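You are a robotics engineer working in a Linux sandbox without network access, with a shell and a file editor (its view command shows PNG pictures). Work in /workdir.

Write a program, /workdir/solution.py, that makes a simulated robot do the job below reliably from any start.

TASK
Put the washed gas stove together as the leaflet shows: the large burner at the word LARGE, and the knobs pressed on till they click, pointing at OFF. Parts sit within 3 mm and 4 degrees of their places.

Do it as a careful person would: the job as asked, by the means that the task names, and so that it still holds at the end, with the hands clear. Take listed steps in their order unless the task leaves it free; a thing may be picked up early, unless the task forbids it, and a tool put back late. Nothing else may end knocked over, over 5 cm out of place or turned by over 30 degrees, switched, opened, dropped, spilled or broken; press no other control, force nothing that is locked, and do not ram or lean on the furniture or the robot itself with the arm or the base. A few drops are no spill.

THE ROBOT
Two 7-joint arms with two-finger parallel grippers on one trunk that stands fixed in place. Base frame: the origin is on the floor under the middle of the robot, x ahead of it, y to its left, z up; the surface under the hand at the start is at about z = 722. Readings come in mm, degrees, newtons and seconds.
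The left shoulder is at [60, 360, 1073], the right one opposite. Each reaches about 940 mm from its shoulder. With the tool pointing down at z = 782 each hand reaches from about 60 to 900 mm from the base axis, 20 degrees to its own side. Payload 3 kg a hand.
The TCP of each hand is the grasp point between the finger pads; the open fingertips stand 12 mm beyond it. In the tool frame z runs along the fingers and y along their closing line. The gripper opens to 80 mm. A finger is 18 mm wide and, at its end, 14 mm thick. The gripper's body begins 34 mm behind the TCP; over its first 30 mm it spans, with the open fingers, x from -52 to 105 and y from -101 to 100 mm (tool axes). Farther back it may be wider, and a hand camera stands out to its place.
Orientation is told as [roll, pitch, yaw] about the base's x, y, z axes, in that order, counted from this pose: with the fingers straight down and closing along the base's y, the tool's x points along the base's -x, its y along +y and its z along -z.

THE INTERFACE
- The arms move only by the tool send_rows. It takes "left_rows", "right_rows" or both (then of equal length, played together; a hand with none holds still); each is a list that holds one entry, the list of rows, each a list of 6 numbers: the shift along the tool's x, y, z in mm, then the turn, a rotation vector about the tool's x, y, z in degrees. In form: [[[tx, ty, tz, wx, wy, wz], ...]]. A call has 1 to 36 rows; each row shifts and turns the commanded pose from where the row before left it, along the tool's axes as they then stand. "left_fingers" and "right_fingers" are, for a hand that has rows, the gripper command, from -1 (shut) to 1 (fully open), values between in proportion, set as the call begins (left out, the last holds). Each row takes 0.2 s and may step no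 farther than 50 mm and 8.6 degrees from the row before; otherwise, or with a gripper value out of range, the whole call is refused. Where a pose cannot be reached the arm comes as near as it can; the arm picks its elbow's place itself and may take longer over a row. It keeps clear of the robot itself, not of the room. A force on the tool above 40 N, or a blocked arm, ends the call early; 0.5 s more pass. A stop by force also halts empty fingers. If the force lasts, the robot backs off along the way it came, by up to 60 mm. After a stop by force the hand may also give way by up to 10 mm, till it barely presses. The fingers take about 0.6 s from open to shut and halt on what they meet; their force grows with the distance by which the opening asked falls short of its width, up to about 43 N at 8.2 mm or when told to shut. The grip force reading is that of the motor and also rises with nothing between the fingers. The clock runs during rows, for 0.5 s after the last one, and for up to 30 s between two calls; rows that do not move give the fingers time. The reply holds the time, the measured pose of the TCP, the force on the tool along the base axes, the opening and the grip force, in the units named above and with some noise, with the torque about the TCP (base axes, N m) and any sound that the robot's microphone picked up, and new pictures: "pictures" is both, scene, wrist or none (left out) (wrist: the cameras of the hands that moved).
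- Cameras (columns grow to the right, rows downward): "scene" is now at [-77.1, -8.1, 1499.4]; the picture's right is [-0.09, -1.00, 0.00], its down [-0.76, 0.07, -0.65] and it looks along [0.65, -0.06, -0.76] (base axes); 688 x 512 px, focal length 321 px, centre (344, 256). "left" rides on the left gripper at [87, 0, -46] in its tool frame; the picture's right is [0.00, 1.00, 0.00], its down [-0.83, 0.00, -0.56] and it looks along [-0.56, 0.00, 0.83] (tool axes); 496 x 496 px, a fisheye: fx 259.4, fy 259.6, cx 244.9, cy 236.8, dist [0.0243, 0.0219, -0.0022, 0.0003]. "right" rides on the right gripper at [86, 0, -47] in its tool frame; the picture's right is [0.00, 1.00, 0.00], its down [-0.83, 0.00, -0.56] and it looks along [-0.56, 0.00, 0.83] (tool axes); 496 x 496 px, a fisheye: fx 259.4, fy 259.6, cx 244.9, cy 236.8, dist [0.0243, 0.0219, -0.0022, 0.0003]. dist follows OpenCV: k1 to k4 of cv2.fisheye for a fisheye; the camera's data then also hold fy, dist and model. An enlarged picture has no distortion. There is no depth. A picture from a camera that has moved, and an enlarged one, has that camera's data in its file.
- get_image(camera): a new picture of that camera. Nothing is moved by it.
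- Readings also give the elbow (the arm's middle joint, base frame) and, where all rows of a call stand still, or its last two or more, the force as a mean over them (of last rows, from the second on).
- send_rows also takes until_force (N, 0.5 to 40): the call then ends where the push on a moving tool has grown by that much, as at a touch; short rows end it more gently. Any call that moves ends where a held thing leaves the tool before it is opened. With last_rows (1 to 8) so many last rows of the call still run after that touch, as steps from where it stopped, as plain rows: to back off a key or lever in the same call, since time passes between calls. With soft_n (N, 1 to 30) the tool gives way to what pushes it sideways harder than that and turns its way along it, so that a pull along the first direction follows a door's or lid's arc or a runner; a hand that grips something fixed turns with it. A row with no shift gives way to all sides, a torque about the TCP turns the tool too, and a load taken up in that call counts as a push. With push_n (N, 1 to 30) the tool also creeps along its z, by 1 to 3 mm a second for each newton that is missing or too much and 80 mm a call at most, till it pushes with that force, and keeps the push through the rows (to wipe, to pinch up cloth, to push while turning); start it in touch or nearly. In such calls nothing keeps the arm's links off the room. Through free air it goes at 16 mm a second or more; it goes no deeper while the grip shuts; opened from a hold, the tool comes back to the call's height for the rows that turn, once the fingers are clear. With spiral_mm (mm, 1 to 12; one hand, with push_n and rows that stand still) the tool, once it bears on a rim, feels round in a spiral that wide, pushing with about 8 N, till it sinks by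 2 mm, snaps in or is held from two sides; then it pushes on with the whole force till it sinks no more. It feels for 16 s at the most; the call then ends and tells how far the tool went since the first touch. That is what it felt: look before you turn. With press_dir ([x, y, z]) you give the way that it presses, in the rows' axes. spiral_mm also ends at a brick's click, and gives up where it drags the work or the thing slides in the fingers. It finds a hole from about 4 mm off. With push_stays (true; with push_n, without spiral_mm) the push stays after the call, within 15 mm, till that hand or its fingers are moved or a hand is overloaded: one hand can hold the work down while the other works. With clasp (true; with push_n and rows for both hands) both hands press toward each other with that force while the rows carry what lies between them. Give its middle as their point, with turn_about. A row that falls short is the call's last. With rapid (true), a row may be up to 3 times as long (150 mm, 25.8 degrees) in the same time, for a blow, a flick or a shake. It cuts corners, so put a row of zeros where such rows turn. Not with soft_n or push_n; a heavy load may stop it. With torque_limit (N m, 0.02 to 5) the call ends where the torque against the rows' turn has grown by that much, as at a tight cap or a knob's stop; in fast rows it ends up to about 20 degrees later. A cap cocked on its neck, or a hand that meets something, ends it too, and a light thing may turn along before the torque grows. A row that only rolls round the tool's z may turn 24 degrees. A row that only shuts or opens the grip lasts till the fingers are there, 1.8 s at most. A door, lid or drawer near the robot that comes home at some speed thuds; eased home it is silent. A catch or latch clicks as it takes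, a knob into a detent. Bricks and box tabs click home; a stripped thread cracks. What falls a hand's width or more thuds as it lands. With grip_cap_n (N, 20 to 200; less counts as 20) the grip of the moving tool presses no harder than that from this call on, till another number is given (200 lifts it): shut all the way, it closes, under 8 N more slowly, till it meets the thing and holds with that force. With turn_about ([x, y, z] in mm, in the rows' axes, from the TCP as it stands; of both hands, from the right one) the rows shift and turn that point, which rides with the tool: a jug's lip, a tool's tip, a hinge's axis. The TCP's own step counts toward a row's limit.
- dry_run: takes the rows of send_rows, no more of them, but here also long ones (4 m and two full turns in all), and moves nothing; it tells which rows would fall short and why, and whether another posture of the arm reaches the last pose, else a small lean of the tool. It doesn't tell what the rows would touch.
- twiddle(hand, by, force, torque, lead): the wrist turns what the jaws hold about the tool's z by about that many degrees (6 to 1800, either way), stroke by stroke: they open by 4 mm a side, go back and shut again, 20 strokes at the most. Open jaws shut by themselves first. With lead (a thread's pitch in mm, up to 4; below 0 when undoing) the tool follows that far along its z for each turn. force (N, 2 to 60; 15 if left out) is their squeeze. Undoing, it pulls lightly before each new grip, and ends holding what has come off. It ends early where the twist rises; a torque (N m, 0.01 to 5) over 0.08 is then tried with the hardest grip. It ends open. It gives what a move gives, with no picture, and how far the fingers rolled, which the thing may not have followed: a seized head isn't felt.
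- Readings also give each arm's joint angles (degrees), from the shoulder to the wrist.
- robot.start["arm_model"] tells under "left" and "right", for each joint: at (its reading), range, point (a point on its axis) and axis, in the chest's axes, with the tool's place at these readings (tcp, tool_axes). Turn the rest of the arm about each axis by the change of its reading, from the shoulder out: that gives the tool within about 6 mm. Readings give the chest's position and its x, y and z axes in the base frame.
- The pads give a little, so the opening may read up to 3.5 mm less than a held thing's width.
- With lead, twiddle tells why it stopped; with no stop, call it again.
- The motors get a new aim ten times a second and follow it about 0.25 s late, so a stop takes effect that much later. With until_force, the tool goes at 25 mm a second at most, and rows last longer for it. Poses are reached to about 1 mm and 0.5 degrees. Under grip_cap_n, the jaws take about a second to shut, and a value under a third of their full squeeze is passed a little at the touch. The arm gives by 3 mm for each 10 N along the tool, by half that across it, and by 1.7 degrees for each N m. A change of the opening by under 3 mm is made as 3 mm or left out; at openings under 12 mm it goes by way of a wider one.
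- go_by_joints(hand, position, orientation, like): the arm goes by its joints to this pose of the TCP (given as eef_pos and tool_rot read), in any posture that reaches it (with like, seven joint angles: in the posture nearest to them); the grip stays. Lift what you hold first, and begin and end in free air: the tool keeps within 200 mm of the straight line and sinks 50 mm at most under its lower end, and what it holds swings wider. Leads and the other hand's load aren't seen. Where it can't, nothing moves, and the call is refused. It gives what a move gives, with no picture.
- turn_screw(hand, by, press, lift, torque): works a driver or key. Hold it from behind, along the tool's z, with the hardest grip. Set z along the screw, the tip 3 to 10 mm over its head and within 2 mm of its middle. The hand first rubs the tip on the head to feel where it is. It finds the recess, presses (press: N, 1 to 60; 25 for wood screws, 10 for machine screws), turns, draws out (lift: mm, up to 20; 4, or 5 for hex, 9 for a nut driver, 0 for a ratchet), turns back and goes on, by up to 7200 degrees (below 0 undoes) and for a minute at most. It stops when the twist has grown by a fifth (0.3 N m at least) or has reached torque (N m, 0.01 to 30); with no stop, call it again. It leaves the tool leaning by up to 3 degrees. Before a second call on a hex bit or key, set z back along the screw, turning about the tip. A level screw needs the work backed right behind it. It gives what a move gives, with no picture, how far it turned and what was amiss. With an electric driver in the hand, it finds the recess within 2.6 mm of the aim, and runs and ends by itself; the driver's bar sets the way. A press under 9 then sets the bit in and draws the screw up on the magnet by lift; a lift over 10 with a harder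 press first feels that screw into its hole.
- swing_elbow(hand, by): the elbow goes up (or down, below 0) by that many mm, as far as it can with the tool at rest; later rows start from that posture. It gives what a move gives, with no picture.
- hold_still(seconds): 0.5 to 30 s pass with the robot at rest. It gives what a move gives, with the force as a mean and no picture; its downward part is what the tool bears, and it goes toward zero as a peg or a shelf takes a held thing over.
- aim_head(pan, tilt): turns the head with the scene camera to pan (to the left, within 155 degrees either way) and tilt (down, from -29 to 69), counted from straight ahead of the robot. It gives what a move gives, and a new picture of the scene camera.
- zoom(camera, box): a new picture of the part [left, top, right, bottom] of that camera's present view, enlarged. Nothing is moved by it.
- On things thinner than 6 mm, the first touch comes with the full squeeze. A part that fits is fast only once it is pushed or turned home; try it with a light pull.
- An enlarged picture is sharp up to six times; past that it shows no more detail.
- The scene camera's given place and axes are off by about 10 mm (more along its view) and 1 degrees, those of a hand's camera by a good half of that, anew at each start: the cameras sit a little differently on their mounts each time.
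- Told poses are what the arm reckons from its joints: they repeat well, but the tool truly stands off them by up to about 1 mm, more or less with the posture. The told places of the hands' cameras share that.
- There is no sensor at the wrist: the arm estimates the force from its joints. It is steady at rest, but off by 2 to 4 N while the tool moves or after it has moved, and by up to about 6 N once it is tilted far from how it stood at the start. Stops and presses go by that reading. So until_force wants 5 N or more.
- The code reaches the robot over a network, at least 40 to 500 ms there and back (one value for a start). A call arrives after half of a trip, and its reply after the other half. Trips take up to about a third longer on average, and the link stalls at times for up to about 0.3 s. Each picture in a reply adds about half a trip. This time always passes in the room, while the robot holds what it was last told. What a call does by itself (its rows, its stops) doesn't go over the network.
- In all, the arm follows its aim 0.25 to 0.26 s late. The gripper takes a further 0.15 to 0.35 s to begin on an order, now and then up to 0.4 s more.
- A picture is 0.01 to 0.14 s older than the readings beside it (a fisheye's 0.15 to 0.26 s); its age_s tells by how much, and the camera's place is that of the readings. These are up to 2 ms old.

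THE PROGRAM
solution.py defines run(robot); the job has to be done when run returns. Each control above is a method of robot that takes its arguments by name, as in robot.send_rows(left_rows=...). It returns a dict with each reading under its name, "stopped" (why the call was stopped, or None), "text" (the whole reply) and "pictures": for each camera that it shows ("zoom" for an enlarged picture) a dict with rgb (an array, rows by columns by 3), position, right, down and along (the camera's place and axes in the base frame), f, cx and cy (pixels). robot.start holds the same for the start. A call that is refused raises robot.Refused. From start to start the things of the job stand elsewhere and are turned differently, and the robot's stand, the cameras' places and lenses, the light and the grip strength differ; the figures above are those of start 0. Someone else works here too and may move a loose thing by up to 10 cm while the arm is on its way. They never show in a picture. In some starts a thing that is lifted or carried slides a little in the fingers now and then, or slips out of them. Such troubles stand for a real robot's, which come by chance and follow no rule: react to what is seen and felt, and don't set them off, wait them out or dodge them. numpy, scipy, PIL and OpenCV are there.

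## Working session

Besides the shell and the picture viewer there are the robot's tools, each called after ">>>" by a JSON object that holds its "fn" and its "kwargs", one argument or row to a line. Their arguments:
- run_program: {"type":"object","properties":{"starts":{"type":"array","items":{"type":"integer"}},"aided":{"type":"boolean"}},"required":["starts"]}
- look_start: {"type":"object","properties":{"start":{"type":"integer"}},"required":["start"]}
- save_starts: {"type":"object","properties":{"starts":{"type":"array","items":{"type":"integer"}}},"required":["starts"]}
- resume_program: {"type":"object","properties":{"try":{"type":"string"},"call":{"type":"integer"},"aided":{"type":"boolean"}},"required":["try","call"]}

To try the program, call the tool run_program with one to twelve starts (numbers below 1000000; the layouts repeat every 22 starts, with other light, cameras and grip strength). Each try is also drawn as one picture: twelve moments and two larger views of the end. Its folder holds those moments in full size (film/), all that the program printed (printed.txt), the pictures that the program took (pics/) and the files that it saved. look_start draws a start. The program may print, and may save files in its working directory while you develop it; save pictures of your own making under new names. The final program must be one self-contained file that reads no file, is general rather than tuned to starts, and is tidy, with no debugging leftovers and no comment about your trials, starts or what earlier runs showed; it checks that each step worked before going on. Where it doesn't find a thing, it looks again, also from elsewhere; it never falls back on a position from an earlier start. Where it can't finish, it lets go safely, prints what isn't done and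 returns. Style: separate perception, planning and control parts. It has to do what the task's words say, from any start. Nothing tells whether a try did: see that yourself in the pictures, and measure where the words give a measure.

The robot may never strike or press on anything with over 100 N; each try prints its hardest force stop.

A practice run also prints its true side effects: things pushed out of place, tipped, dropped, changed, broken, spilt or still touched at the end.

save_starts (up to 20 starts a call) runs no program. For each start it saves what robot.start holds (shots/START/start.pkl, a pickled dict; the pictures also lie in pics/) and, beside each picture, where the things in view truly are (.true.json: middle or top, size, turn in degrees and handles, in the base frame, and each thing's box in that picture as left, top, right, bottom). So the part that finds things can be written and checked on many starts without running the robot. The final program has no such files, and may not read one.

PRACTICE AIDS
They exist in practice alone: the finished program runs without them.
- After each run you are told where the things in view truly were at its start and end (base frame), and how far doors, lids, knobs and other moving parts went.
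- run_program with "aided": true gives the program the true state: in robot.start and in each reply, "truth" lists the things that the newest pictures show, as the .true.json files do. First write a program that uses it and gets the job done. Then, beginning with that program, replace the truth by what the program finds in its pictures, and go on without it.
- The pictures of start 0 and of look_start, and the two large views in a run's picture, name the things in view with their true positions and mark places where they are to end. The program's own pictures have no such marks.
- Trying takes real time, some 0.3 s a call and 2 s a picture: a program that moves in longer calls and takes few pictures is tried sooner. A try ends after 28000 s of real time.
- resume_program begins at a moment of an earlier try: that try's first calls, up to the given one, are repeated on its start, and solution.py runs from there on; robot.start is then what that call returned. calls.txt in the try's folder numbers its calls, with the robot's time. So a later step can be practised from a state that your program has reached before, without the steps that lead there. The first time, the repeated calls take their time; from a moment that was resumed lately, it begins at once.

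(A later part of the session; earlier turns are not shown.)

```bash
cd /workdir && cat src/e_plan.py
```

```text
# ======================================================================================
# Planning
# ======================================================================================

UPPER_ARM, FOREARM, WRIST_OFFSET, WRIST_TO_TCP = 326.6, 392.8, 88.0, 207.0
FOREARM_BALLS = np.array([(0, 0), (0, 45), (0, 90), (60, 0), (60, 75), (120, 0), (120, 60), (180, 20)])
ARM_RADIUS = 54.0
EASY_REACH = 330.0, 750.0
PRESSING_REACH = 400.0  # nearer than this an arm is folded too far to press evenly
PITCHES = 0, 10, 18, 24, 29, 33, 37, 42, -10, -18, -24
TIPPING_PITCHES = 0, 18, 26, 33, 42, 50, 58, -18, -26, -33, -40
CARRY_MARGIN, MEETING_MARGIN = 18.0, 155.0
FRONT_LANE = 122.0  # how far before the stove's middle a knob is carried along it
INNER_TABLE = (40, -440), (600, 440)    # corners in the stove's frame
RAKE_SLACK = 48.0   # how far a raked part trails behind the middle of the ring
STRAIN = 125.0      # the cost of a hold from which on a part is better pulled nearer first
HAND_SKIN = np.vstack([solid.skin(12) for solid in (*HAND_BODY, Drum(46, -160, -106, bore=40))])
HAND_SKIN = HAND_SKIN[(HAND_SKIN[:, 2] > -72) | (length(HAND_SKIN[:, :2]) > 45)]


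def tool_pose(place, yaw, pitch=0.0):
    """A pose of the tool pointing down; the pitch swings its fingers toward its camera's side."""
    return level_pose(place, yaw) @ turn(Y * pitch) @ TOOL_DOWN


def pitch_of(tool):
    return tilt_of(tool @ TOOL_DOWN)


def plumb(tool):
    return tool_pose(place_of(tool), yaw_of(tool @ TOOL_DOWN))


def raised(pose, by):
    return shift(z=by) @ pose


def backed_off(tool, by):
    return tool @ shift(z=-by)


def at_height(pose, height):
    return raised(pose, height - pose[2, 3])


def bearing(hand, place):
    return heading(place - SHOULDERS[hand])


def distance_from(hand, pose):
    return length((place_of(pose) - SHOULDERS[hand])[:2])


def nearest_hand(pose):
    return min(SIDES, key=lambda hand: distance_from(hand, pose))


def twist(hand, pose):
    """How far the last joint stands from the middle of its range."""
    return wrapped(yaw_of(pose @ TOOL_DOWN) - bearing(hand, place_of(pose)) + 45 * SIDES[hand])


def roomy_posture(hand, pose):
    """Roughly the joint angles that leave the arm the most room in this pose."""
    side, outward = SIDES[hand], bearing(hand, place_of(backed_off(pose, WRIST_TO_TCP)))
    across = -side * np.cross(direction(outward), pose[:3, 2])[2]
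    return np.array([-side * outward, 0, 0, 125, 110 * across, 60, side * twist(hand, pose) - 45 - 100 * across])


def wrist_of(hand, pose):
    flange = place_of(backed_off(pose, WRIST_TO_TCP))
    inward = SHOULDERS[hand] - flange
    return flange + WRIST_OFFSET * unit(inward - (inward @ pose[:3, 2]) * pose[:3, 2])


def forearm_of(hand, pose):
    """The centres of balls that fill the wrist and the forearm, which bulges on its inner side."""
    wrist = wrist_of(hand, pose)
    back = unit(SHOULDERS[hand] - wrist)
    inner = SIDES[hand] * unit(np.cross(back, pose[:3, 2]))
    return wrist + FOREARM_BALLS @ [back, inner]


def spare_reach(hand, pose):
    """By how much the arm falls short of being stretched; below 0 if it can't take the pose."""
    reach = wrist_of(hand, pose) - SHOULDERS[hand]
    stretch = length(reach)
    cosines = unit(reach) @ pose[:3, 2], (stretch ** 2 + FOREARM ** 2 - UPPER_ARM ** 2) / (2 * stretch * FOREARM)
    to_tool, to_forearm = np.degrees(np.arccos(np.clip(cosines, -1, 1)))
    across_trunk = -SIDES[hand] * bearing(hand, place_of(pose)) > 66
    if across_trunk or abs(twist(hand, pose)) > 150 or to_forearm - to_tool > 12 or stretch < 225:
        return -np.inf
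    return UPPER_ARM + FOREARM - stretch


def between(hand, start, end, shares):
    """Poses along a straight move that skirts the shoulder and turns the way the last joint allows."""
    def values(pose):
        yaw = twist(hand, pose) + bearing(hand, place_of(pose)) - 45 * SIDES[hand]
        return np.r_[place_of(pose), yaw, turn_vector(turn(-Z * yaw) @ pose @ TOOL_DOWN)]

    first, last = values(start), values(end)
    mixes = first + np.outer(shares, last - first)
    shoulder = SHOULDERS[hand][:2]
    nearest = min(EASY_REACH[0], length(first[:2] - shoulder), length(last[:2] - shoulder))
    outward = mixes[:, :2] - shoulder
    mixes[:, :2] = shoulder + unit(outward) * np.maximum(length(outward), nearest)[:, None]
    return [level_pose(mix[:3], mix[3]) @ turn(mix[4:]) @ TOOL_DOWN for mix in mixes]


def swing(hand, start, end):
    """The angle through which the tool turns on a straight move."""
    poses = between(hand, start, end, np.linspace(0, 1, 5))
    return sum(length(turn_vector(inverse(one) @ two)) for one, two in zip(poses, poses[1:]))


def viewpoints(hand, mount, obstacles, target, yaw, pitch, distance, slant):
    """Poses whose camera sees the target from a distance, slanted from the vertical.

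    Each asks less of the wrist than the one before.
    """
    wanted, skin = twist(hand, tool_pose(target, yaw)), np.vstack([HAND_SKIN, finger_skin(FULL_OPENING)])
    for limit, share in ((140, 1.0), (115, 0.5), (80, 0.0)):
        allowed = yaw + np.clip(wanted, -limit, limit) - wanted
        pose = tool_pose(np.zeros(3), allowed, pitch * share)
        eye = target + distance * transform(turn(Z * allowed) @ turn(-Y * slant), Z)
        pose = shift(*eye - place_of(pose @ mount)) @ pose
        outward = direction(bearing(hand, place_of(pose)))
        options = (shift(*outward * by) @ pose for by in sorted(span(600, 10), key=abs))
        yield from itertools.islice((option for option in options if 25 < spare_reach(hand, option) < 460
                                     and clearance(transform(option, skin), obstacles) > 25), 1)


def depth_behind(world, pose):
    """How far a pose lies behind the room in which the hand can turn without touching the leaflet."""
    back, _, height = transform(inverse(world.stove), place_of(pose))
    return max(back - 210, 0) if height < 220 else 0


def in_the_open(world, hand, pose):
    """The pose shifted to where the hand can turn: away from the leaflet, and within easy reach."""
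    pose = shift(*-depth_behind(world, pose) * world.stove[:3, 0]) @ pose
    distance = distance_from(hand, pose)
    return shift(*direction(bearing(hand, place_of(pose))) * (np.clip(distance, *EASY_REACH) - distance)) @ pose


def route(world, hand, start, end, height):
    """Waypoints from start to end that keep the tool at least at this height while it travels."""
    first, last = ends = [at_height(pose, max(pose[2, 3], height)) for pose in (start, end)]
    beside_leaflet = apart(first, last) > 30 and max(depth_behind(world, pose) for pose in ends) > 100
    detour = [in_the_open(world, hand, pose) for pose in ends] if beside_leaflet or swing(hand, *ends) > 6 else []
    waypoints = [end]
    for pose in reversed([first, *detour, last]):
        if not any(np.allclose(pose[:3, :3], other[:3, :3], atol=0.02)
                   and length(place_of(pose) - place_of(other)) < 6 for other in (start, waypoints[0])):
            waypoints.insert(0, pose)
    return waypoints


@dataclass
class Plan:
    """How one hand takes a part to its seat, or to a place from which it can get there."""
    hand: str
    part: Part
    manner: str                 # "carry" it, "tip" it up, "pass" it on, drag it by "hook" or "pinch", "rake" with it
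    hold: np.ndarray            # the tool's pose in the part's frame
    cost: float = 0.0
    goal: np.ndarray = None
    seat: Seat = None
    catch: Part = None          # another part that the move is to rake in or to free
    pull: np.ndarray = None     # the stroke of the rake from its goal on
    sequel: "Plan" = None       # how the other hand takes the part over

    @property
    def width(self):
        kind = self.part.kind
        return {"tip": 2 * kind.radius, "pass": kind.back_grip[0]}.get(self.manner, kind.grip_width)

    @property
    def opening(self):
        """The opening of the fingers as they come down."""
        return FULL_OPENING if self.manner == "hook" else min(self.width + 18, FULL_OPENING)


def cheapest_first(plans):
    return sorted((plan for plan in plans if plan.cost < np.inf), key=lambda plan: plan.cost)


def finger_drop(pitch):
    """How far the lowest corner of the fingers lies under the TCP."""
    return direction(abs(pitch))[:2] @ (FINGERTIP, 9)


def carrying_holds(part, pitch, outward):
    kind = part.kind
    height = Z * (kind.grip_floor + finger_drop(pitch))
    if kind is SUPPORT:
        return [tool_pose(direction(prong) * 48 + direction(yaw) * pitch / 5 + height, yaw, pitch)
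                for prong in range(0, 360, 90) for yaw in (prong, prong + 180)]
    return [tool_pose(height, yaw, pitch) for yaw in ((0, 180) if kind is KNOB else outward + np.arange(0, 360, 15))]


def pinching_holds(part, pitch, outward):
    """Holds on the side of a small round part by which it is pulled."""
    kind = part.kind
    if kind not in (*BASES, *RINGS, *CAPS):
        return []
    height = Z * (kind.height - 14 + finger_drop(pitch))
    return [tool_pose(height - direction(yaw) * (11 + kind.radius / 4), yaw + 180 * (pitch > 0), pitch)
            for yaw in outward + span(30, 7.5)]


def hooking_holds(part, pitch, outward):
    """Holds with one finger of the open hand inside the rim by which a part is pulled."""
    kind = part.kind
    if kind not in (PAN, SUPPORT, *RINGS):
        return []
    radius, height = (2, 10) if kind in RINGS else (kind.radius - 17, 4.5)
    tips = [Z * (height + finger_drop(pitch)) - direction(outward + aside) * radius for aside in span(15, 15)]
    return [tool_pose(tip, outward + 180 * (pitch > 0), pitch) @ shift(y=side * (FULL_OPENING / 2 + 7))
            for tip in tips for side in (-1, 1)]


def tipping_holds(part, pitch, outward):
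    """Holds across the waist of a toppled part, with the tool leaning by the pitch to any side."""
    if part.kind.waist is None or pitch < 0:
        return
    up = part.pose[2, :3]
    for way in outward + yaw_of(part.pose) + np.arange(0, 360 if pitch else 1, 20):
        back = transform(turn(Z * way) @ turn(Y * pitch), Z) @ part.pose[:3, :3]
        for flip in (0, 180):
            hold = tool_pose(Z * part.kind.waist, heading(back), np.degrees(np.arccos(np.clip(back[2], -1, 1))))
            hold = hold @ level_pose(-7 * Z, flip)
            lowest = (transform(hold, finger_skin(FULL_OPENING)) @ up).min() + part.kind.depth(part.pose)
            if lowest > -7:
                yield shift(*up * max(2 - lowest, 0)) @ hold


def passing_holds(part, pitch, outward):
    """Holds on a part that lies on its back."""
    _, floor, offset = part.kind.back_grip
    return [turn(180 * X) @ tool_pose(Z * (finger_drop(pitch) - floor), yaw, pitch) @ shift(y=aside)
            for yaw in outward + np.arange(0, 360, 15) for aside in {-offset, offset}]


HOLDS = {"carry": carrying_holds, "pinch": pinching_holds, "hook": hooking_holds, "tip": tipping_holds,
         "pass": passing_holds}


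@functools.cache
def finger_skin(opening):
    return np.vstack([box.skin(5) for box in finger_boxes(opening)])


def awkwardness(world, hand, tool, opening, obstacles, own=()):
    """What speaks against a pose of the tool at a part; infinite if it is out of reach or would touch something."""
    spare = min(spare_reach(hand, raised(tool, by)) for by in (0, 140))
    sideways = abs(np.cross(direction(bearing(hand, place_of(tool))), tool[:3, 2])[2])
    if spare < 1.5 or sideways > (0.42 if spare < 60 else 0.75):
        return np.inf
    tips = transform(tool, finger_skin(opening))
    fingers = clearance(tips, obstacles, 10)
    if fingers < -1 or tips[:, 2].min() < world.table:
        return np.inf
    body = transform(tool, HAND_SKIN)
    room = min(clearance(body, [*obstacles, *own], 20), body[:, 2].min() - world.table,
               clearance(forearm_of(hand, tool), obstacles, ARM_RADIUS + 20) - ARM_RADIUS)
    if room < 6:
        return np.inf
    flat_sight = max(-tool[2, 0], 0)
    return (pitch_of(tool) + 30 * sideways + 100 * flat_sight + max(25 - spare, 0) + abs(twist(hand, tool)) / 25
            + 2 * (20 - room) + 2 * (10 - fingers))


def distrust(part, hold):
    """What speaks against a hold that is much like one that has failed."""
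    gaps = [inverse(part.pose @ hold) @ miss for miss in part.misses]
    return 60 * sum(length(place_of(gap)) < 12 and length(turn_vector(gap)) < 25 for gap in gaps)


def pulling_way(world, hand, part):
    """The direction that leads a part out from under the stove, or else toward the hand's shoulder."""
    if not world.tucked(part):
        return -direction(bearing(hand, place_of(part.pose)))
    place = (inverse(world.stove) @ part.pose)[:2, 3]
    axis = np.argmax(np.abs(place) - STOVE_HALF)
    return np.sign(place[axis]) * world.stove[:3, axis]


def pickups(world, part, manner="carry"):
    """The ways to get at a part in this manner, the best first."""
    obstacles, own, plans = world.obstacles(part), part.solids(), []
    if manner == "carry" and world.tucked(part):
        return []
    if manner == "hook":
        obstacles, own = obstacles + own, []
    for hand in SIDES:
        outward = heading(-pulling_way(world, hand, part)) - yaw_of(part.pose)
        for pitch in PITCHES:
            holds = HOLDS[manner](part, pitch, outward)
            options = [Plan(hand, part, manner, hold, distrust(part, hold)) for hold in holds]
            for plan in options:
                plan.cost += awkwardness(world, hand, part.pose @ plan.hold, plan.opening, obstacles, own)
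            plans += cheapest_first(options)[:None if part.kind.symmetry or part.toppled else 2]
    return cheapest_first(plans)


def delivery(world, plan, pose, obstacles):
    """The plan with its goal at this pose, turned as suits the hand best."""
    place, step = place_of(pose), plan.seat and plan.seat.kind.symmetry or 15
    goals = [level_pose(place, yaw) @ shift(*-place) @ pose for yaw in np.arange(0, 360, step)]
    costs = [awkwardness(world, plan.hand, goal @ plan.hold, plan.opening, obstacles)
             + abs(twist(plan.hand, goal @ plan.hold) - twist(plan.hand, plan.part.pose @ plan.hold)) / 40
             if spare_reach(plan.hand, goal @ plan.hold) > 10 else np.inf for goal in goals]
    return replace(plan, cost=plan.cost + min(costs), goal=goals[np.argmin(costs)])


def blocked(world, seat, part):
    """Whether another loose part lies in the way down to the seat."""
    way = np.vstack([transform(raised(world.stove @ seat.local, by), seat.kind.skin) for by in range(0, 60, 10)])
    loose = [solid for other in world.loose_parts() if other is not part and not other.lost for solid in other.solids()]
    return clearance(way, loose) < 3


def direct_plans(world, options, seat):
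    """The best ways to take a part to a seat in one go."""
    if not options or blocked(world, seat, options[0].part):
        return []
    obstacles, pose, plans = world.obstacles(options[0].part), world.stove @ seat.local, []
< truncated lines 330-341 >
...n(STOVE_BODY):]
    for place in plane_grid(world.stove, 300, 660, 30).reshape(-1, 3):
        place[2] = world.floor_under(place)
        if place[2] > world.table:
            inside, near = world.over_stove(place, kind.radius + 8), on_top
        else:
            inside, near = cv2.pointPolygonTest(world.extent, place[:2], True) > 35, obstacles
        if inside and clearance(place[None] + 5 * Z, near, 200) > kind.radius + 20:
            yield shift(*place)


def handy_spots(world, part, hands):
    """Free spots that lie some way apart, first those that the hands reach best."""
    def stretch(spot):
        return max(abs(distance_from(hand, spot) - 530) for hand in hands)

    spots = []
    for spot in sorted(free_spots(world, part), key=stretch):
        if len(spots) < 20 and all(apart(spot, other) > 50 for other in spots):
            spots.append(spot)
    return spots


def relay_plans(world, options, target, onward):
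    """Ways to set a part down where the other hand, or a better hold, has onward plans to take it to the target."""
    if not options:
        return
    part = options[0].part
    ahead = replace(world, parts=world.others(part))
    for spot in handy_spots(world, part, (options[0].hand, nearest_hand(target))):
        for plan in cheapest_first(delivery(world, option, spot, ahead.obstacles()) for option in options[:12])[:2]:
            if onward(ahead, pickups(ahead, Part(part.kind, plan.goal))):
                yield plan


def tipping_plans(world, part):
    """Ways to set a toppled part down on its edge, as near to upright as the hand can turn it."""
    obstacles, turns = world.obstacles(part), []
    for plan, pitch in itertools.product(pickups(world, part, "tip"), TIPPING_PITCHES):
        attitude = tool_pose(np.zeros(3), 0, pitch) @ inverse(plan.hold)
        attitude[:3, 3] = 0
        turns.append(replace(plan, cost=plan.cost + 10 * max(tilt_of(attitude), 12) + abs(pitch), goal=attitude))
    spots = {hand: handy_spots(world, part, [hand])[:8] for hand in SIDES}
    for plan in cheapest_first(turns)[:60]:
        poses = [world.lowered(part.kind, spot @ plan.goal) for spot in spots[plan.hand]]
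        yield from cheapest_first(delivery(world, plan, pose, obstacles) for pose in poses)[:1]


def refuge(world, plan):
    """The plan with its goal at the nearest spot where the part can be left, or None."""
    obstacles = world.obstacles(plan.part)
    spots = sorted(free_spots(world, plan.part), key=lambda spot: apart(spot, plan.part.pose))
    plans = (delivery(world, plan, spot, obstacles) for spot in spots)
    return next((plan for plan in plans if plan.cost < np.inf), None)


def passing_plans(world, part, seat):
    """Ways to hold a part that lies on its back out to the other hand, which takes it the right way up.

    A knob is then set down first, since its mark couldn't be seen when the hold was chosen.
    """
    def strain(hand, tool, best_twist):
        return abs(SIDES[hand] * twist(hand, tool) - best_twist) + 2 * pitch_of(tool)

    for plan in pickups(world, part, "pass")[:40]:
        meeting = shift(max(world.stove[0, 3], 520)) @ turn(90 * SIDES[plan.hand] * X)
        goal = min((meeting @ turn(Z * yaw) for yaw in range(0, 360, 15)),
                   key=lambda pose: strain(plan.hand, pose @ plan.hold, 10))
        fingers = [box.moved(plan.hold) for box in finger_boxes(plan.width)]
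        options = [Plan(OTHER[plan.hand], part, "carry", hold) for hold in carrying_holds(part, 0, 0)]
        for option in options:
            room = clearance(transform(option.hold, finger_skin(option.width)), fingers, 15)
            option.cost = strain(option.hand, goal @ option.hold, 55) - 20 * room
        options = cheapest_first(options)[:4]
        sequels = direct_plans(world, options, seat) if seat and part.kind is not KNOB else []
        if sequel := sequels[0] if sequels else refuge(world, options[0]):
            lowest = min(backed_off(goal @ one.hold, by)[2, 3] for one in (plan, sequel) for by in (0, 400))
            yield replace(plan, goal=raised(goal, world.top(part) + MEETING_MARGIN - lowest), sequel=sequel)


def far_out(part):
    return distance_from(nearest_hand(part.pose), part.pose) > 800


def free_run(world, plan, start, way, obstacles):
    """How far the plan's hand can slide its part that way from a pose."""
    room = min(clearance(transform(start, plan.part.kind.skin), obstacles) - 1, 12)
    for distance in range(0, 150, 10):
        pose = shift(*way * (distance + 10)) @ start
        if (clearance(transform(pose, plan.part.kind.skin), obstacles) < room
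                or awkwardness(world, plan.hand, pose @ plan.hold, plan.opening, obstacles) == np.inf):
            break
    return distance


def dragging_plans(world, part):
    """Ways to pull a part over the table if it can't be lifted where it lies."""
    obstacles, plans = world.obstacles(part), []
    enough = part.kind.radius + 30 if world.tucked(part) else np.inf
    for plan in pickups(world, part, "hook") + pickups(world, part, "pinch"):
        straight = pulling_way(world, plan.hand, part)
        for aside in span(60, 30) if plan.manner == "pinch" else (0,):
            way = transform(turn(Z * aside), straight)
            pull = way * min(free_run(world, plan, part.pose, way, obstacles), enough)
            if pull @ straight > 8:
                cost = plan.cost + abs(aside) / 2 - pull @ straight
                plans.append(replace(plan, cost=cost, goal=shift(*pull) @ part.pose))
    return cheapest_first(plans)


def raking_plans(world, options, catch):
    """Ways to lower a pan support's ring round a part beyond the fingers' reach, and pull it in."""
    if not options:
        return []
    hand, plans = nearest_hand(catch.pose), []
    obstacles, outward = world.obstacles(options[0].part, catch), bearing(hand, place_of(catch.pose))
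    play = SUPPORT.solids[0].bore - catch.kind.radius
    middle = world.grounded(catch.pose @ shift(z=catch.kind.waist))
    for offset in -direction(outward + span(70, 10)) * (play - 6):
        pose = shift(*place_of(middle) + offset + 2 * Z)
        room = clearance(transform(pose, SUPPORT.skin), obstacles, 15)
        holds = [plan for plan in options if plan.hand == hand and room > 6]
        for plan in cheapest_first(delivery(world, plan, pose, obstacles) for plan in holds)[:2]:
            for way in -direction(outward + span(80, 20)):
                pull = way * free_run(world, plan, plan.goal, way, obstacles)
                gain = distance_from(hand, middle) - distance_from(hand, shift(*pull - way * RAKE_SLACK) @ pose)
                if gain > 10 and length(pull) > 40:
                    cost = plan.cost - gain - 4 * room
                    plans.append(replace(plan, manner="rake", cost=cost, catch=catch, pull=pull))
    return cheapest_first(plans)


def fetching_plans(world, catch):
    """Ways to rake a part in, or to bring a rake within reach for that."""
    rakes = [pickups(world, part) for part in world.loose_parts() if part.kind is SUPPORT and not part.lost]
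    onward = functools.partial(raking_plans, catch=catch)
    yield from cheapest_first(plan for options in rakes for plan in onward(world, options))[:8]
    for options in rakes:
        yield from itertools.islice(relay_plans(world, options, catch.pose, onward), 3)


def righting_plans(world, part, seat=None):
    if tilt_of(part.pose) > 100:
        yield from itertools.islice(passing_plans(world, part, seat), 8)
    yield from itertools.islice(tipping_plans(world, part), 8)


def clearing_plans(world, part, seat):
    """Ways to put a loose part or a pan support aside that may bar the way to a part or to its seat."""
    def gap(other):
        distance = min(apart(other.pose, pose) for pose in (part.pose, world.stove @ seat.local))
        return distance - other.kind.radius - part.kind.radius

    for other in sorted(world.others(part), key=gap):
        if gap(other) < 19 and not other.lost and (other.kind is SUPPORT or other in world.loose_parts()):
            plans = (refuge(world, plan) for plan in pickups(world, other)[:4])
            for plan in righting_plans(world, other) if other.toppled else filter(None, plans):
                yield replace(plan, catch=part)


def moves_toward(world, part, seat):
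    """Plans that take a part to its seat or make that easier, the best first."""
    options, onward = pickups(world, part), functools.partial(direct_plans, seat=seat)
    if part.toppled:
        yield from righting_plans(world, part, seat)
    elif world.tucked(part) or far_out(part) and all(plan.cost > STRAIN for plan in options):
        yield from dragging_plans(world, part)[:6]
    by_hand = [[plan for plan in options if plan.hand == hand]
               for hand in sorted(SIDES, key=lambda hand: distance_from(hand, part.pose))]
    yield from cheapest_first(plan for own in by_hand for plan in onward(world, own)[:3])
    for own in by_hand:
        yield from itertools.islice(relay_plans(world, own, world.stove @ seat.local, onward), 4)


def exposure(world, pose):
    """How far a pose lies outside the inner part of the table, from where nothing is likely to roll off."""
    place = (inverse(world.stove) @ pose)[:2, 3]
    return 0.0 if world.over_stove(place_of(pose)) else length(place - np.clip(place, *INNER_TABLE))


def matching(world, seats):
    """Pairs of a loose part and a seat that are the least trouble in all, the easiest first."""
    parts = [part for part in world.loose_parts() if not part.lost and any(seat.kind is part.kind for seat in seats)]
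    options = {part: pickups(world, part) for part in parts}
    costs = {(part, seat): min([400, *(plan.cost for plan in direct_plans(world, options[part], seat))])
             for part in parts for seat in seats if seat.kind is part.kind}
    choices = [list(zip(order, places)) for order in itertools.permutations(parts)
               for places in itertools.permutations(seats)]
    best = min(choices, key=lambda pairs: sum(costs.get(pair, 2000) for pair in pairs))
    return sorted((pair for pair in best if pair in costs), key=costs.get)


def next_moves(world, seats):
    """Plans that bring the step forward, the best first."""
    pairs = matching(world, seats)

    def can_wait(pair):
        """A part can't if it has fallen, or if the others will bar the way to it once they are in place."""
        part, seat = pair
        placed = {other: Part(other.kind, world.stove @ place.local) for other, place in pairs if other is not part}
        later = replace(world, parts=[placed.get(other, other) for other in world.parts])
        return not world.askew(part) and (not far_out(part) or any(moves_toward(later, part, seat)))

    for part, seat in sorted(pairs, key=lambda pair: (can_wait(pair), exposure(world, pair[0].pose))):
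        yield from moves_toward(world, part, seat)
    for part, _ in pairs:
        if far_out(part) and part.kind.waist:
            yield from fetching_plans(world, part)
    for part, seat in pairs:
        if not part.toppled and not pickups(world, part):
            yield from righting_plans(world, part)
        yield from clearing_plans(world, part, seat)


def has_room(world, plan, tool, obstacles):
    """Whether the hand can hold its part at this pose with neither touching anything."""
    return (clearance(transform(tool @ inverse(plan.hold), plan.part.kind.skin), obstacles) > 12
            and awkwardness(world, plan.hand, tool, plan.opening, obstacles) < np.inf)


def sighting_pose(world, plan, lens, mount, height):
    """A pose over the stove, near the seat, from which the camera sees both the held part and what guides it."""
    above = at_height(plan.goal, height)
    if plan.seat is None:
        return above @ plan.hold
    ahead = -unit((above @ plan.hold)[:3, 0] * (1, 1, 0))
    guide = transform(world.stove @ plan.seat.guide_local, plan.seat.guide.points)
    obstacles = world.obstacles(plan.part)

    def worth(pose):
        lens.pose = pose @ plan.hold @ mount
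        shown = lens.sees(guide, plan.part.kind.shape.moved(pose).solids + hand_blinds(pose @ plan.hold, plan.opening))
        return shown.mean() + min(shown.mean(), 0.25) * 3 - apart(pose, above) / 250

    poses = [shift(*offset) @ above for offset in lattice((ahead, np.cross(Z, ahead)), (120, 120), (10, 40))]
    poses = sorted((pose for pose in poses if world.over_stove(place_of(pose), 15)), key=worth, reverse=True)
    return next((pose for pose in poses if has_room(world, plan, pose @ plan.hold, obstacles)), above) @ plan.hold


def lane_route(world, plan, start, end):
    """Waypoints along the stove's front, or None if something is in the way."""
    def in_lane(pose):
        aside = np.clip((inverse(world.stove) @ pose)[1, 3], -STOVE_HALF[1], STOVE_HALF[1])
        return shift(*(transform(world.stove, (-FRONT_LANE, aside, 0)) - place_of(end))[:2]) @ end

    obstacles = world.obstacles(plan.part)
    waypoints = [*route(world, plan.hand, start, in_lane(start), end[2, 3]), in_lane(end), end]
    tools = (tool for leg in zip(waypoints, waypoints[1:]) for tool in between(plan.hand, *leg, np.linspace(0, 1, 20)))
    return waypoints if all(has_room(world, plan, tool, obstacles) for tool in tools) else None


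def inward_route(world, plan, start):
    """Waypoints that take a part away from the table's edge, low over the table, as far as there is room."""
    def risk(tool):
        return exposure(world, tool @ inverse(plan.hold)) + apart(tool, start) / 4

    obstacles, first = world.obstacles(plan.part), raised(start, 30)
    rays = ([shift(*way * distance) @ first for distance in range(15, 270, 15)]
            for way in direction(yaw_of(world.stove) + span(90, 22.5)))
    free = (itertools.takewhile(lambda tool: risk(tool) < risk(first) and has_room(world, plan, tool, obstacles), ray)
            for ray in rays)
    last = min(itertools.chain([first], *free), key=risk)
    return [first, last] if risk(last) < risk(first) - 20 else []


def carrying_routes(world, plan, start, lens, mount):
    """Waypoints for the loaded hand: first the ways on which a slip would do the least harm, last the plain one.

    A knob had best go low and before the burners, since it could hardly be got out of one.
    """
    kind, inward = plan.part.kind, inward_route(world, plan, start)
    sag = max(kind.depth(pose) for pose in (plan.part.pose, plan.goal))
    end = sighting_pose(world, plan, lens, mount, world.top(plan.part) + sag + CARRY_MARGIN)
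    if kind is KNOB and plan.seat:
        low = sighting_pose(world, plan, lens, mount, plan.goal[2, 3] + kind.height + CARRY_MARGIN)
        if lane := lane_route(world, plan, [start, *inward][-1], low):
            yield inward + lane
    if inward:
        yield inward + route(world, plan.hand, inward[-1], end, end[2, 3])
    yield route(world, plan.hand, start, end, end[2, 3])
```

```bash
cd /workdir && cat src/g_control.py; sed -n 325,345p src/e_plan.py
```

```text
# ======================================================================================
# Control
# ======================================================================================

STILL = [0.0] * 6
HOVER = 65.0
ARM_GIVE = 0.3      # mm for each newton along the tool


class Setback(Exception):
    """A step didn't work out; another attempt may."""


class Arm:
    """Moves one arm and takes pictures with its camera."""

    def __init__(self, robot, hand):
        self.robot, self.hand = robot, hand
        self.reply = robot.start
        self.mount_error = np.eye(4)
        self.told_mount = inverse(self.pose) @ View(robot.start["pictures"][hand]).told_pose
        self.lens = View(robot.start["pictures"][hand])
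        self.rest = tool_pose((200, 740 * SIDES[hand], 1080), 0)
        self.stuck = False
        self.latched = False    # whether a catch was last heard to take rather than to pop open

    def reading(self, name):
        return np.array(self.reply[f"{self.hand}_{name}"], float)

    @property
    def pose(self):
        pose = shift(*self.reading("eef_pos"))
        pose[:3, :3] = Rotation.from_euler("xyz", self.reading("tool_rot"), degrees=True).as_matrix()
        return pose @ TOOL_DOWN

    @property
    def opening(self):
        return float(self.reading("opening"))

    @property
    def push(self):
        return self.reading("wrist_force")[2]

    @property
    def winding(self):
        """How far the first and third joints have turned against each other."""
        return abs(self.reading("joint angles")[2])

    @property
    def mount(self):
        return self.told_mount @ self.mount_error

    def rows_through(self, poses):
        steps = [inverse(one) @ two for one, two in zip([self.pose, *poses], poses)]
        return [[float(value) for value in (*place_of(step), *turn_vector(step))] for step in steps]

    def send(self, rows, opening=None, **options):
        """Plays the rows; tells whether they ran to their end."""
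        if opening is not None:
            options[f"{self.hand}_fingers"] = float(np.clip(2 * opening / FULL_OPENING - 1, -1, 1))
        for first in range(0, len(rows), 36):
            self.reply = self.robot.send_rows(**{f"{self.hand}_rows": [rows[first:first + 36]]}, **options)
            for sound in re.findall(r"\b(?:snap|click|pop)\b", self.reply["text"]):
                self.latched = sound != "pop"
            if self.reply["stopped"]:
                return False
        return True

    def eased(self, start, end, pace):
        """A pose for each row of a straight move that starts and ends gently."""
        steps = np.array(self.rows_through(between(self.hand, start, end, np.linspace(0, 1, 25))))[1:]
        rows = len(steps) * max(length(steps[:, :3]).max() / pace, length(steps[:, 3:]).max() / 8)
        strides = np.array([0.4, *[1.0] * int(np.ceil(max(rows - 0.9, 0))), 0.4, 0.1])
        return between(self.hand, start, end, np.cumsum(strides) / strides.sum())

    def is_at(self, pose, within):
        miss = inverse(pose) @ self.pose
        return length(place_of(miss)) < within and length(turn_vector(miss)) < within

    def move(self, *waypoints, opening=None, pace=45.0):
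        """Moves through free air, and makes up for it if the move ends off its aim."""
        legs = zip([self.pose, *waypoints], waypoints)
        for within in (1.5, 5):
            poses = [pose for start, end in legs for pose in self.eased(start, end, pace)]
            if not self.send(self.rows_through(poses) + [STILL], opening):
                raise Setback(f"the {self.hand} arm was stopped ({self.reply['stopped']})")
            self.stuck = not self.is_at(waypoints[-1], within)
            if not self.stuck:
                return
            legs = [(self.pose, waypoints[-1])]
        raise Setback(f"the {self.hand} arm fell short of its aim")

    def swing_to(self, pose):
        """Goes to the pose by the joints, in the posture that leaves them the most room."""
        angles = Rotation.from_matrix((pose @ TOOL_DOWN)[:3, :3]).as_euler("xyz", degrees=True)
        with contextlib.suppress(self.robot.Refused):
            self.reply = self.robot.go_by_joints(hand=self.hand, position=place_of(pose).tolist(),
                                                 orientation=angles.tolist(),
                                                 like=roomy_posture(self.hand, pose).tolist())
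        if not self.is_at(pose, 1.5):
            self.move(pose)

    def raise_elbow(self):
        with contextlib.suppress(self.robot.Refused):
            self.reply = self.robot.swing_elbow(hand=self.hand, by=300)

    def press(self, force, unloaded, **options):
        """Presses straight down and eases off; on what has clicked home a light push stays."""
        down = -self.pose[2, :3]
        self.send([STILL] * 10, push_n=force, press_dir=down.tolist(), **options)
        for _ in range(6):
            surplus = self.push - unloaded - 7 * self.latched
            if surplus < 3:
                break
            self.send([[*(-down * ARM_GIVE * surplus).tolist(), 0, 0, 0], STILL, STILL])

    def feel(self, target, force, pace):
        """Moves slowly till it arrives or meets that force; tells whether it arrived."""
        count = int(np.ceil(length(place_of(target) - place_of(self.pose)) / pace + 1e-6))
        poses = between(self.hand, self.pose, target, np.arange(1, count + 1) / count)
        return self.send(self.rows_through(poses), until_force=force)

    def set_fingers(self, opening):
        self.send([STILL, STILL], opening)

    def can_follow(self, waypoints):
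        poses = []
        for start, end in zip([self.pose, *waypoints], waypoints):
            count = int(swing(self.hand, start, end) // 45) + 1
            poses += between(self.hand, start, end, np.arange(1, count + 1) / count)
        reply = self.robot.dry_run(**{f"{self.hand}_rows": [self.rows_through(poses)[:36]]})
        return "fall short" not in reply["text"]

    def view_of(self, picture):
        view = View(picture, self.mount_error)
        view.blinds = hand_blinds(view.told_pose @ inverse(self.told_mount), self.opening)
        return view

    def corrected(self, view):
        """An earlier view of this camera, placed by the latest calibration."""
        view.pose = view.told_pose @ self.mount_error
        return view

    def look(self):
        return self.view_of(self.robot.get_image(camera=self.hand)["pictures"][self.hand])

    def look_at(self, points):
        """An enlarged picture that holds the points."""
        pixels = self.lens.project(points, self.pose @ self.mount)
        low = np.clip(pixels.min(0) - 14, 0, self.lens.size - 40)
        high = np.clip(pixels.max(0) + 14, low + 40, self.lens.size)
        box = [int(value) for value in (*low, *high)]
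        return self.view_of(self.robot.zoom(camera=self.hand, box=box)["pictures"]["zoom"])


class Fitter:
    """Carries out one plan: takes the part, carries it and sets it down."""

    def __init__(self, arms, world, plan):
        self.arms, self.arm, self.world, self.plan = arms, arms[plan.hand], world, plan
        self.part, self.kind = plan.part, plan.part.kind
        self.origin, self.hold, self.taken = plan.part.pose, plan.hold, False

    def run(self):
        """Leaves the hand empty and raised, also after a setback."""
        grip = self.part.pose @ self.hold
        lifts = {"carry": self.deliver, "tip": self.tip_up, "pass": self.pass_on, "rake": self.rake}
        try:
            self.reach()
            self.confirm(self.part, self.arm.look(), 4)
            if self.plan.manner in lifts:
                self.take()
                lifts[self.plan.manner]()
            else:
                self.drag()
        except Setback:
            self.part.misses.append(grip)
            self.part.lost = True
            if self.holding():
                self.put_aside()
            raise
        finally:
            self.let_go()
        if self.kind is KNOB and self.plan.seat and not self.arm.latched:
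            raise Setback("the knob came loose again")

    def holding(self):
        return self.taken and abs(self.arm.opening - self.plan.width + 1) < 3

    def reach(self):
        arm, tool = self.arm, self.part.pose @ self.hold
        if not arm.feel(tool, 10, 5) and (inverse(arm.pose) @ tool)[2, 3] > 2:
            raise Setback(f"the hand met something on its way to the {self.kind.name}")

    def confirm(self, part, view, scope):
        """The exact pose of a part that has to lie where it was seen."""
        seen = fit_resting(view, self.world, part, scope)
        if seen.merit < 0.8 or apart(seen.pose, part.pose) > 5.5:
            raise Setback(f"the {part.kind.name} is no longer where it was seen")
        return seen.pose

    def take(self):
        self.arm.set_fingers(0)
        self.taken = True
        if not self.holding():
            raise Setback(f"the fingers missed the {self.kind.name}")

    def drag(self):
        if self.plan.manner == "pinch":
            self.arm.set_fingers(0)
        if not self.arm.feel(self.plan.goal @ self.hold, 12, 5):
            raise Setback(f"the {self.kind.name} wouldn't slide nearer")
        self.part.pose = self.plan.goal

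    def travel(self, pose):
        self.arm.move(*route(self.world, self.arm.hand, self.arm.pose, pose, pose[2, 3]))

    def turn_across(self, pose):
        self.travel(plumb(pose))
        self.arm.swing_to(pose)

    def bear(self, motion, *poses):
        """Makes a move with the part in the fingers."""
        try:
            motion(*poses)
        finally:
            self.part.pose = self.arm.pose @ inverse(self.hold)
        if not self.holding():
            raise Setback(f"the {self.kind.name} slipped out of the fingers")

    def carry(self):
        arm = self.arm
        *better, plain = carrying_routes(self.world, self.plan, arm.pose, arm.lens, arm.mount)
        self.bear(arm.move, *next(filter(arm.can_follow, better), plain))

    def check_hold(self, view):
        """Sees how the part sits in the fingers."""
        held = fit_held(view, self.part.shape, self.arm.pose, self.hold)
        if held.merit < 0.7:
            raise Setback(f"the {self.kind.name} can't be made out in the fingers")
        self.part.pose, self.hold = held.pose, inverse(held.pose) @ self.arm.pose

    def aim(self):
        """The pose that the part is to take."""
        view, seat = self.arm.look(), self.plan.seat
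        self.check_hold(view)
        if seat is None:
            return self.plan.goal
        guide = fit_guide(view, self.world, seat, self.part)
        if guide.merit < 0.7:
            raise Setback(f"the place for the {self.kind.name} at the {seat.name} isn't clear")
        return level_pose(place_of(guide.pose), yaw_of(self.plan.goal))

    def lower(self, goal):
        """Lowers the part, feeling round for its place if it catches on a rim; tells whether it got there."""
        arm, tool, engagement = self.arm, goal @ self.hold, self.kind.engagement

        def excess():
            return arm.pose[2, 3] - tool[2, 3]

        arm.move(at_height(tool, arm.pose[2, 3]), raised(tool, engagement + 6), pace=20)
        self.part.pose, unloaded, arm.latched = goal, arm.push, False
        arm.feel(raised(tool, 0.5), 8, 1.5)
        if self.plan.seat is None or not self.holding():
            return excess() < 2.5
        if self.kind is not SUPPORT and max(engagement - 6, 2.5) < excess() < engagement + 3:
            arm.press(10, unloaded, spiral_mm=4)
        if self.kind is not KNOB:
            return excess() < 2.5
        for force in (14, 22, 30):
            if not arm.latched and excess() < 8:
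                arm.press(force, unloaded)
        return arm.latched

    def deliver(self):
        self.carry()
        sighting = self.arm.pose
        for _ in range(3):
            if self.lower(self.aim()):
                return
            self.arm.move(at_height(self.arm.pose, sighting[2, 3]), sighting, pace=20)
        raise Setback(f"the {self.kind.name} wouldn't go into its place")

    def touch_down(self):
        """Lowers the part straight down till it meets something."""
        arm = self.arm
        self.part.pose = self.world.lowered(self.kind, arm.pose @ inverse(self.hold))
        if arm.feel(raised(self.part.pose @ self.hold, 6), 8, 5):
            arm.feel(raised(self.part.pose @ self.hold, -2), 6, 1.5)

    def tip_up(self):
        self.carry()
        self.touch_down()
        self.part.lost = True

    def pass_on(self):
        """Holds the part out to the other hand, and goes on with that one."""
        other = Fitter(self.arms, self.world, self.plan.sequel)
        try:
            self.bear(self.turn_across, self.plan.goal @ self.hold)
            self.check_hold(self.arm.look())
            other.take_over()
            self.arm, other.arm = other.arm, self.arm
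            self.plan, self.hold, self.origin = other.plan, other.hold, self.world.grounded(self.origin)
        finally:
            other.withdraw()
            self.arm.swing_to(plumb(self.arm.pose))
        self.deliver()

    def take_over(self):
        """Takes the part from the other hand."""
        part = self.part
        self.turn_across(backed_off(part.pose @ self.hold, 3 * HOVER))
        self.arm.move(backed_off(part.pose @ self.hold, HOVER / 2), opening=self.plan.opening, pace=25)
        if self.kind is KNOB:
            part.pose = part.pose @ turn(Z * ridge_turn(self.arm.look(), part.pose))
            self.arm.move(backed_off(part.pose @ self.hold, HOVER / 2))
        self.reach()
        self.take()

    def withdraw(self):
        arm = self.arm
        arm.set_fingers(arm.opening + 18)
        arm.move(backed_off(arm.pose, 3 * HOVER), pace=25)
        arm.swing_to(plumb(arm.pose))
        self.travel(arm.rest)

    def rake(self):
        arm, catch, pull = self.arm, self.plan.catch, self.plan.pull
        self.carry()
        view = arm.look()
        self.check_hold(view)
        catch.lost = True
        offset = place_of(self.confirm(catch, view, 12)) - place_of(catch.pose)
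        tool = shift(*offset[:2]) @ self.plan.goal @ self.hold
        arm.move(at_height(tool, arm.pose[2, 3]), pace=20)
        if not arm.feel(tool, 8, 4) and arm.pose[2, 3] > tool[2, 3] + 4 or not arm.feel(shift(*pull) @ arm.pose, 12, 5):
            raise Setback(f"the {catch.kind.name} couldn't be raked in")
        catch.pose = shift(*pull - unit(pull) * RAKE_SLACK) @ self.plan.goal
        arm.move(shift(*unit(pull) * -20) @ arm.pose, pace=10)
        self.put_aside()

    def put_aside(self):
        """Stands the part on the nearest free spot, or else lays it back."""
        self.part.pose = self.arm.pose @ inverse(self.hold)
        back = replace(self.plan, hold=self.hold, goal=self.origin, seat=None)
        self.plan = refuge(self.world, back) or back
        self.carry()
        self.touch_down()

    def let_go(self):
        self.arm.set_fingers(self.plan.opening)
        self.arm.move(raised(self.arm.pose, HOVER), pace=25)


def direct_plans(world, options, seat):
    """The best ways to take a part to a seat in one go."""
    if not options or blocked(world, seat, options[0].part):
        return []
    obstacles, pose, plans = world.obstacles(options[0].part), world.stove @ seat.local, []
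    for option in options:
        if len(plans) >= 2 and option.cost > plans[0].cost:
            break
        cramp = max(PRESSING_REACH - distance_from(option.hand, pose), 0) * (seat.kind is KNOB)
        plan = delivery(world, replace(option, seat=seat, cost=option.cost + cramp), pose, obstacles)
        plans = cheapest_first([*plans, plan])
    return plans


def free_spots(world, part):
    """Poses on the table or on the stove's top where the part can stand with room around it."""
    kind, obstacles, on_top = part.kind, world.obstacles(part), world.solids(part)[len(STOVE_BODY):]
    for place in plane_grid(world.stove, 300, 660, 30).reshape(-1, 3):
        place[2] = world.floor_under(place)
        if place[2] > world.table:
            inside, near = world.over_stove(place, kind.radius + 8), on_top
```

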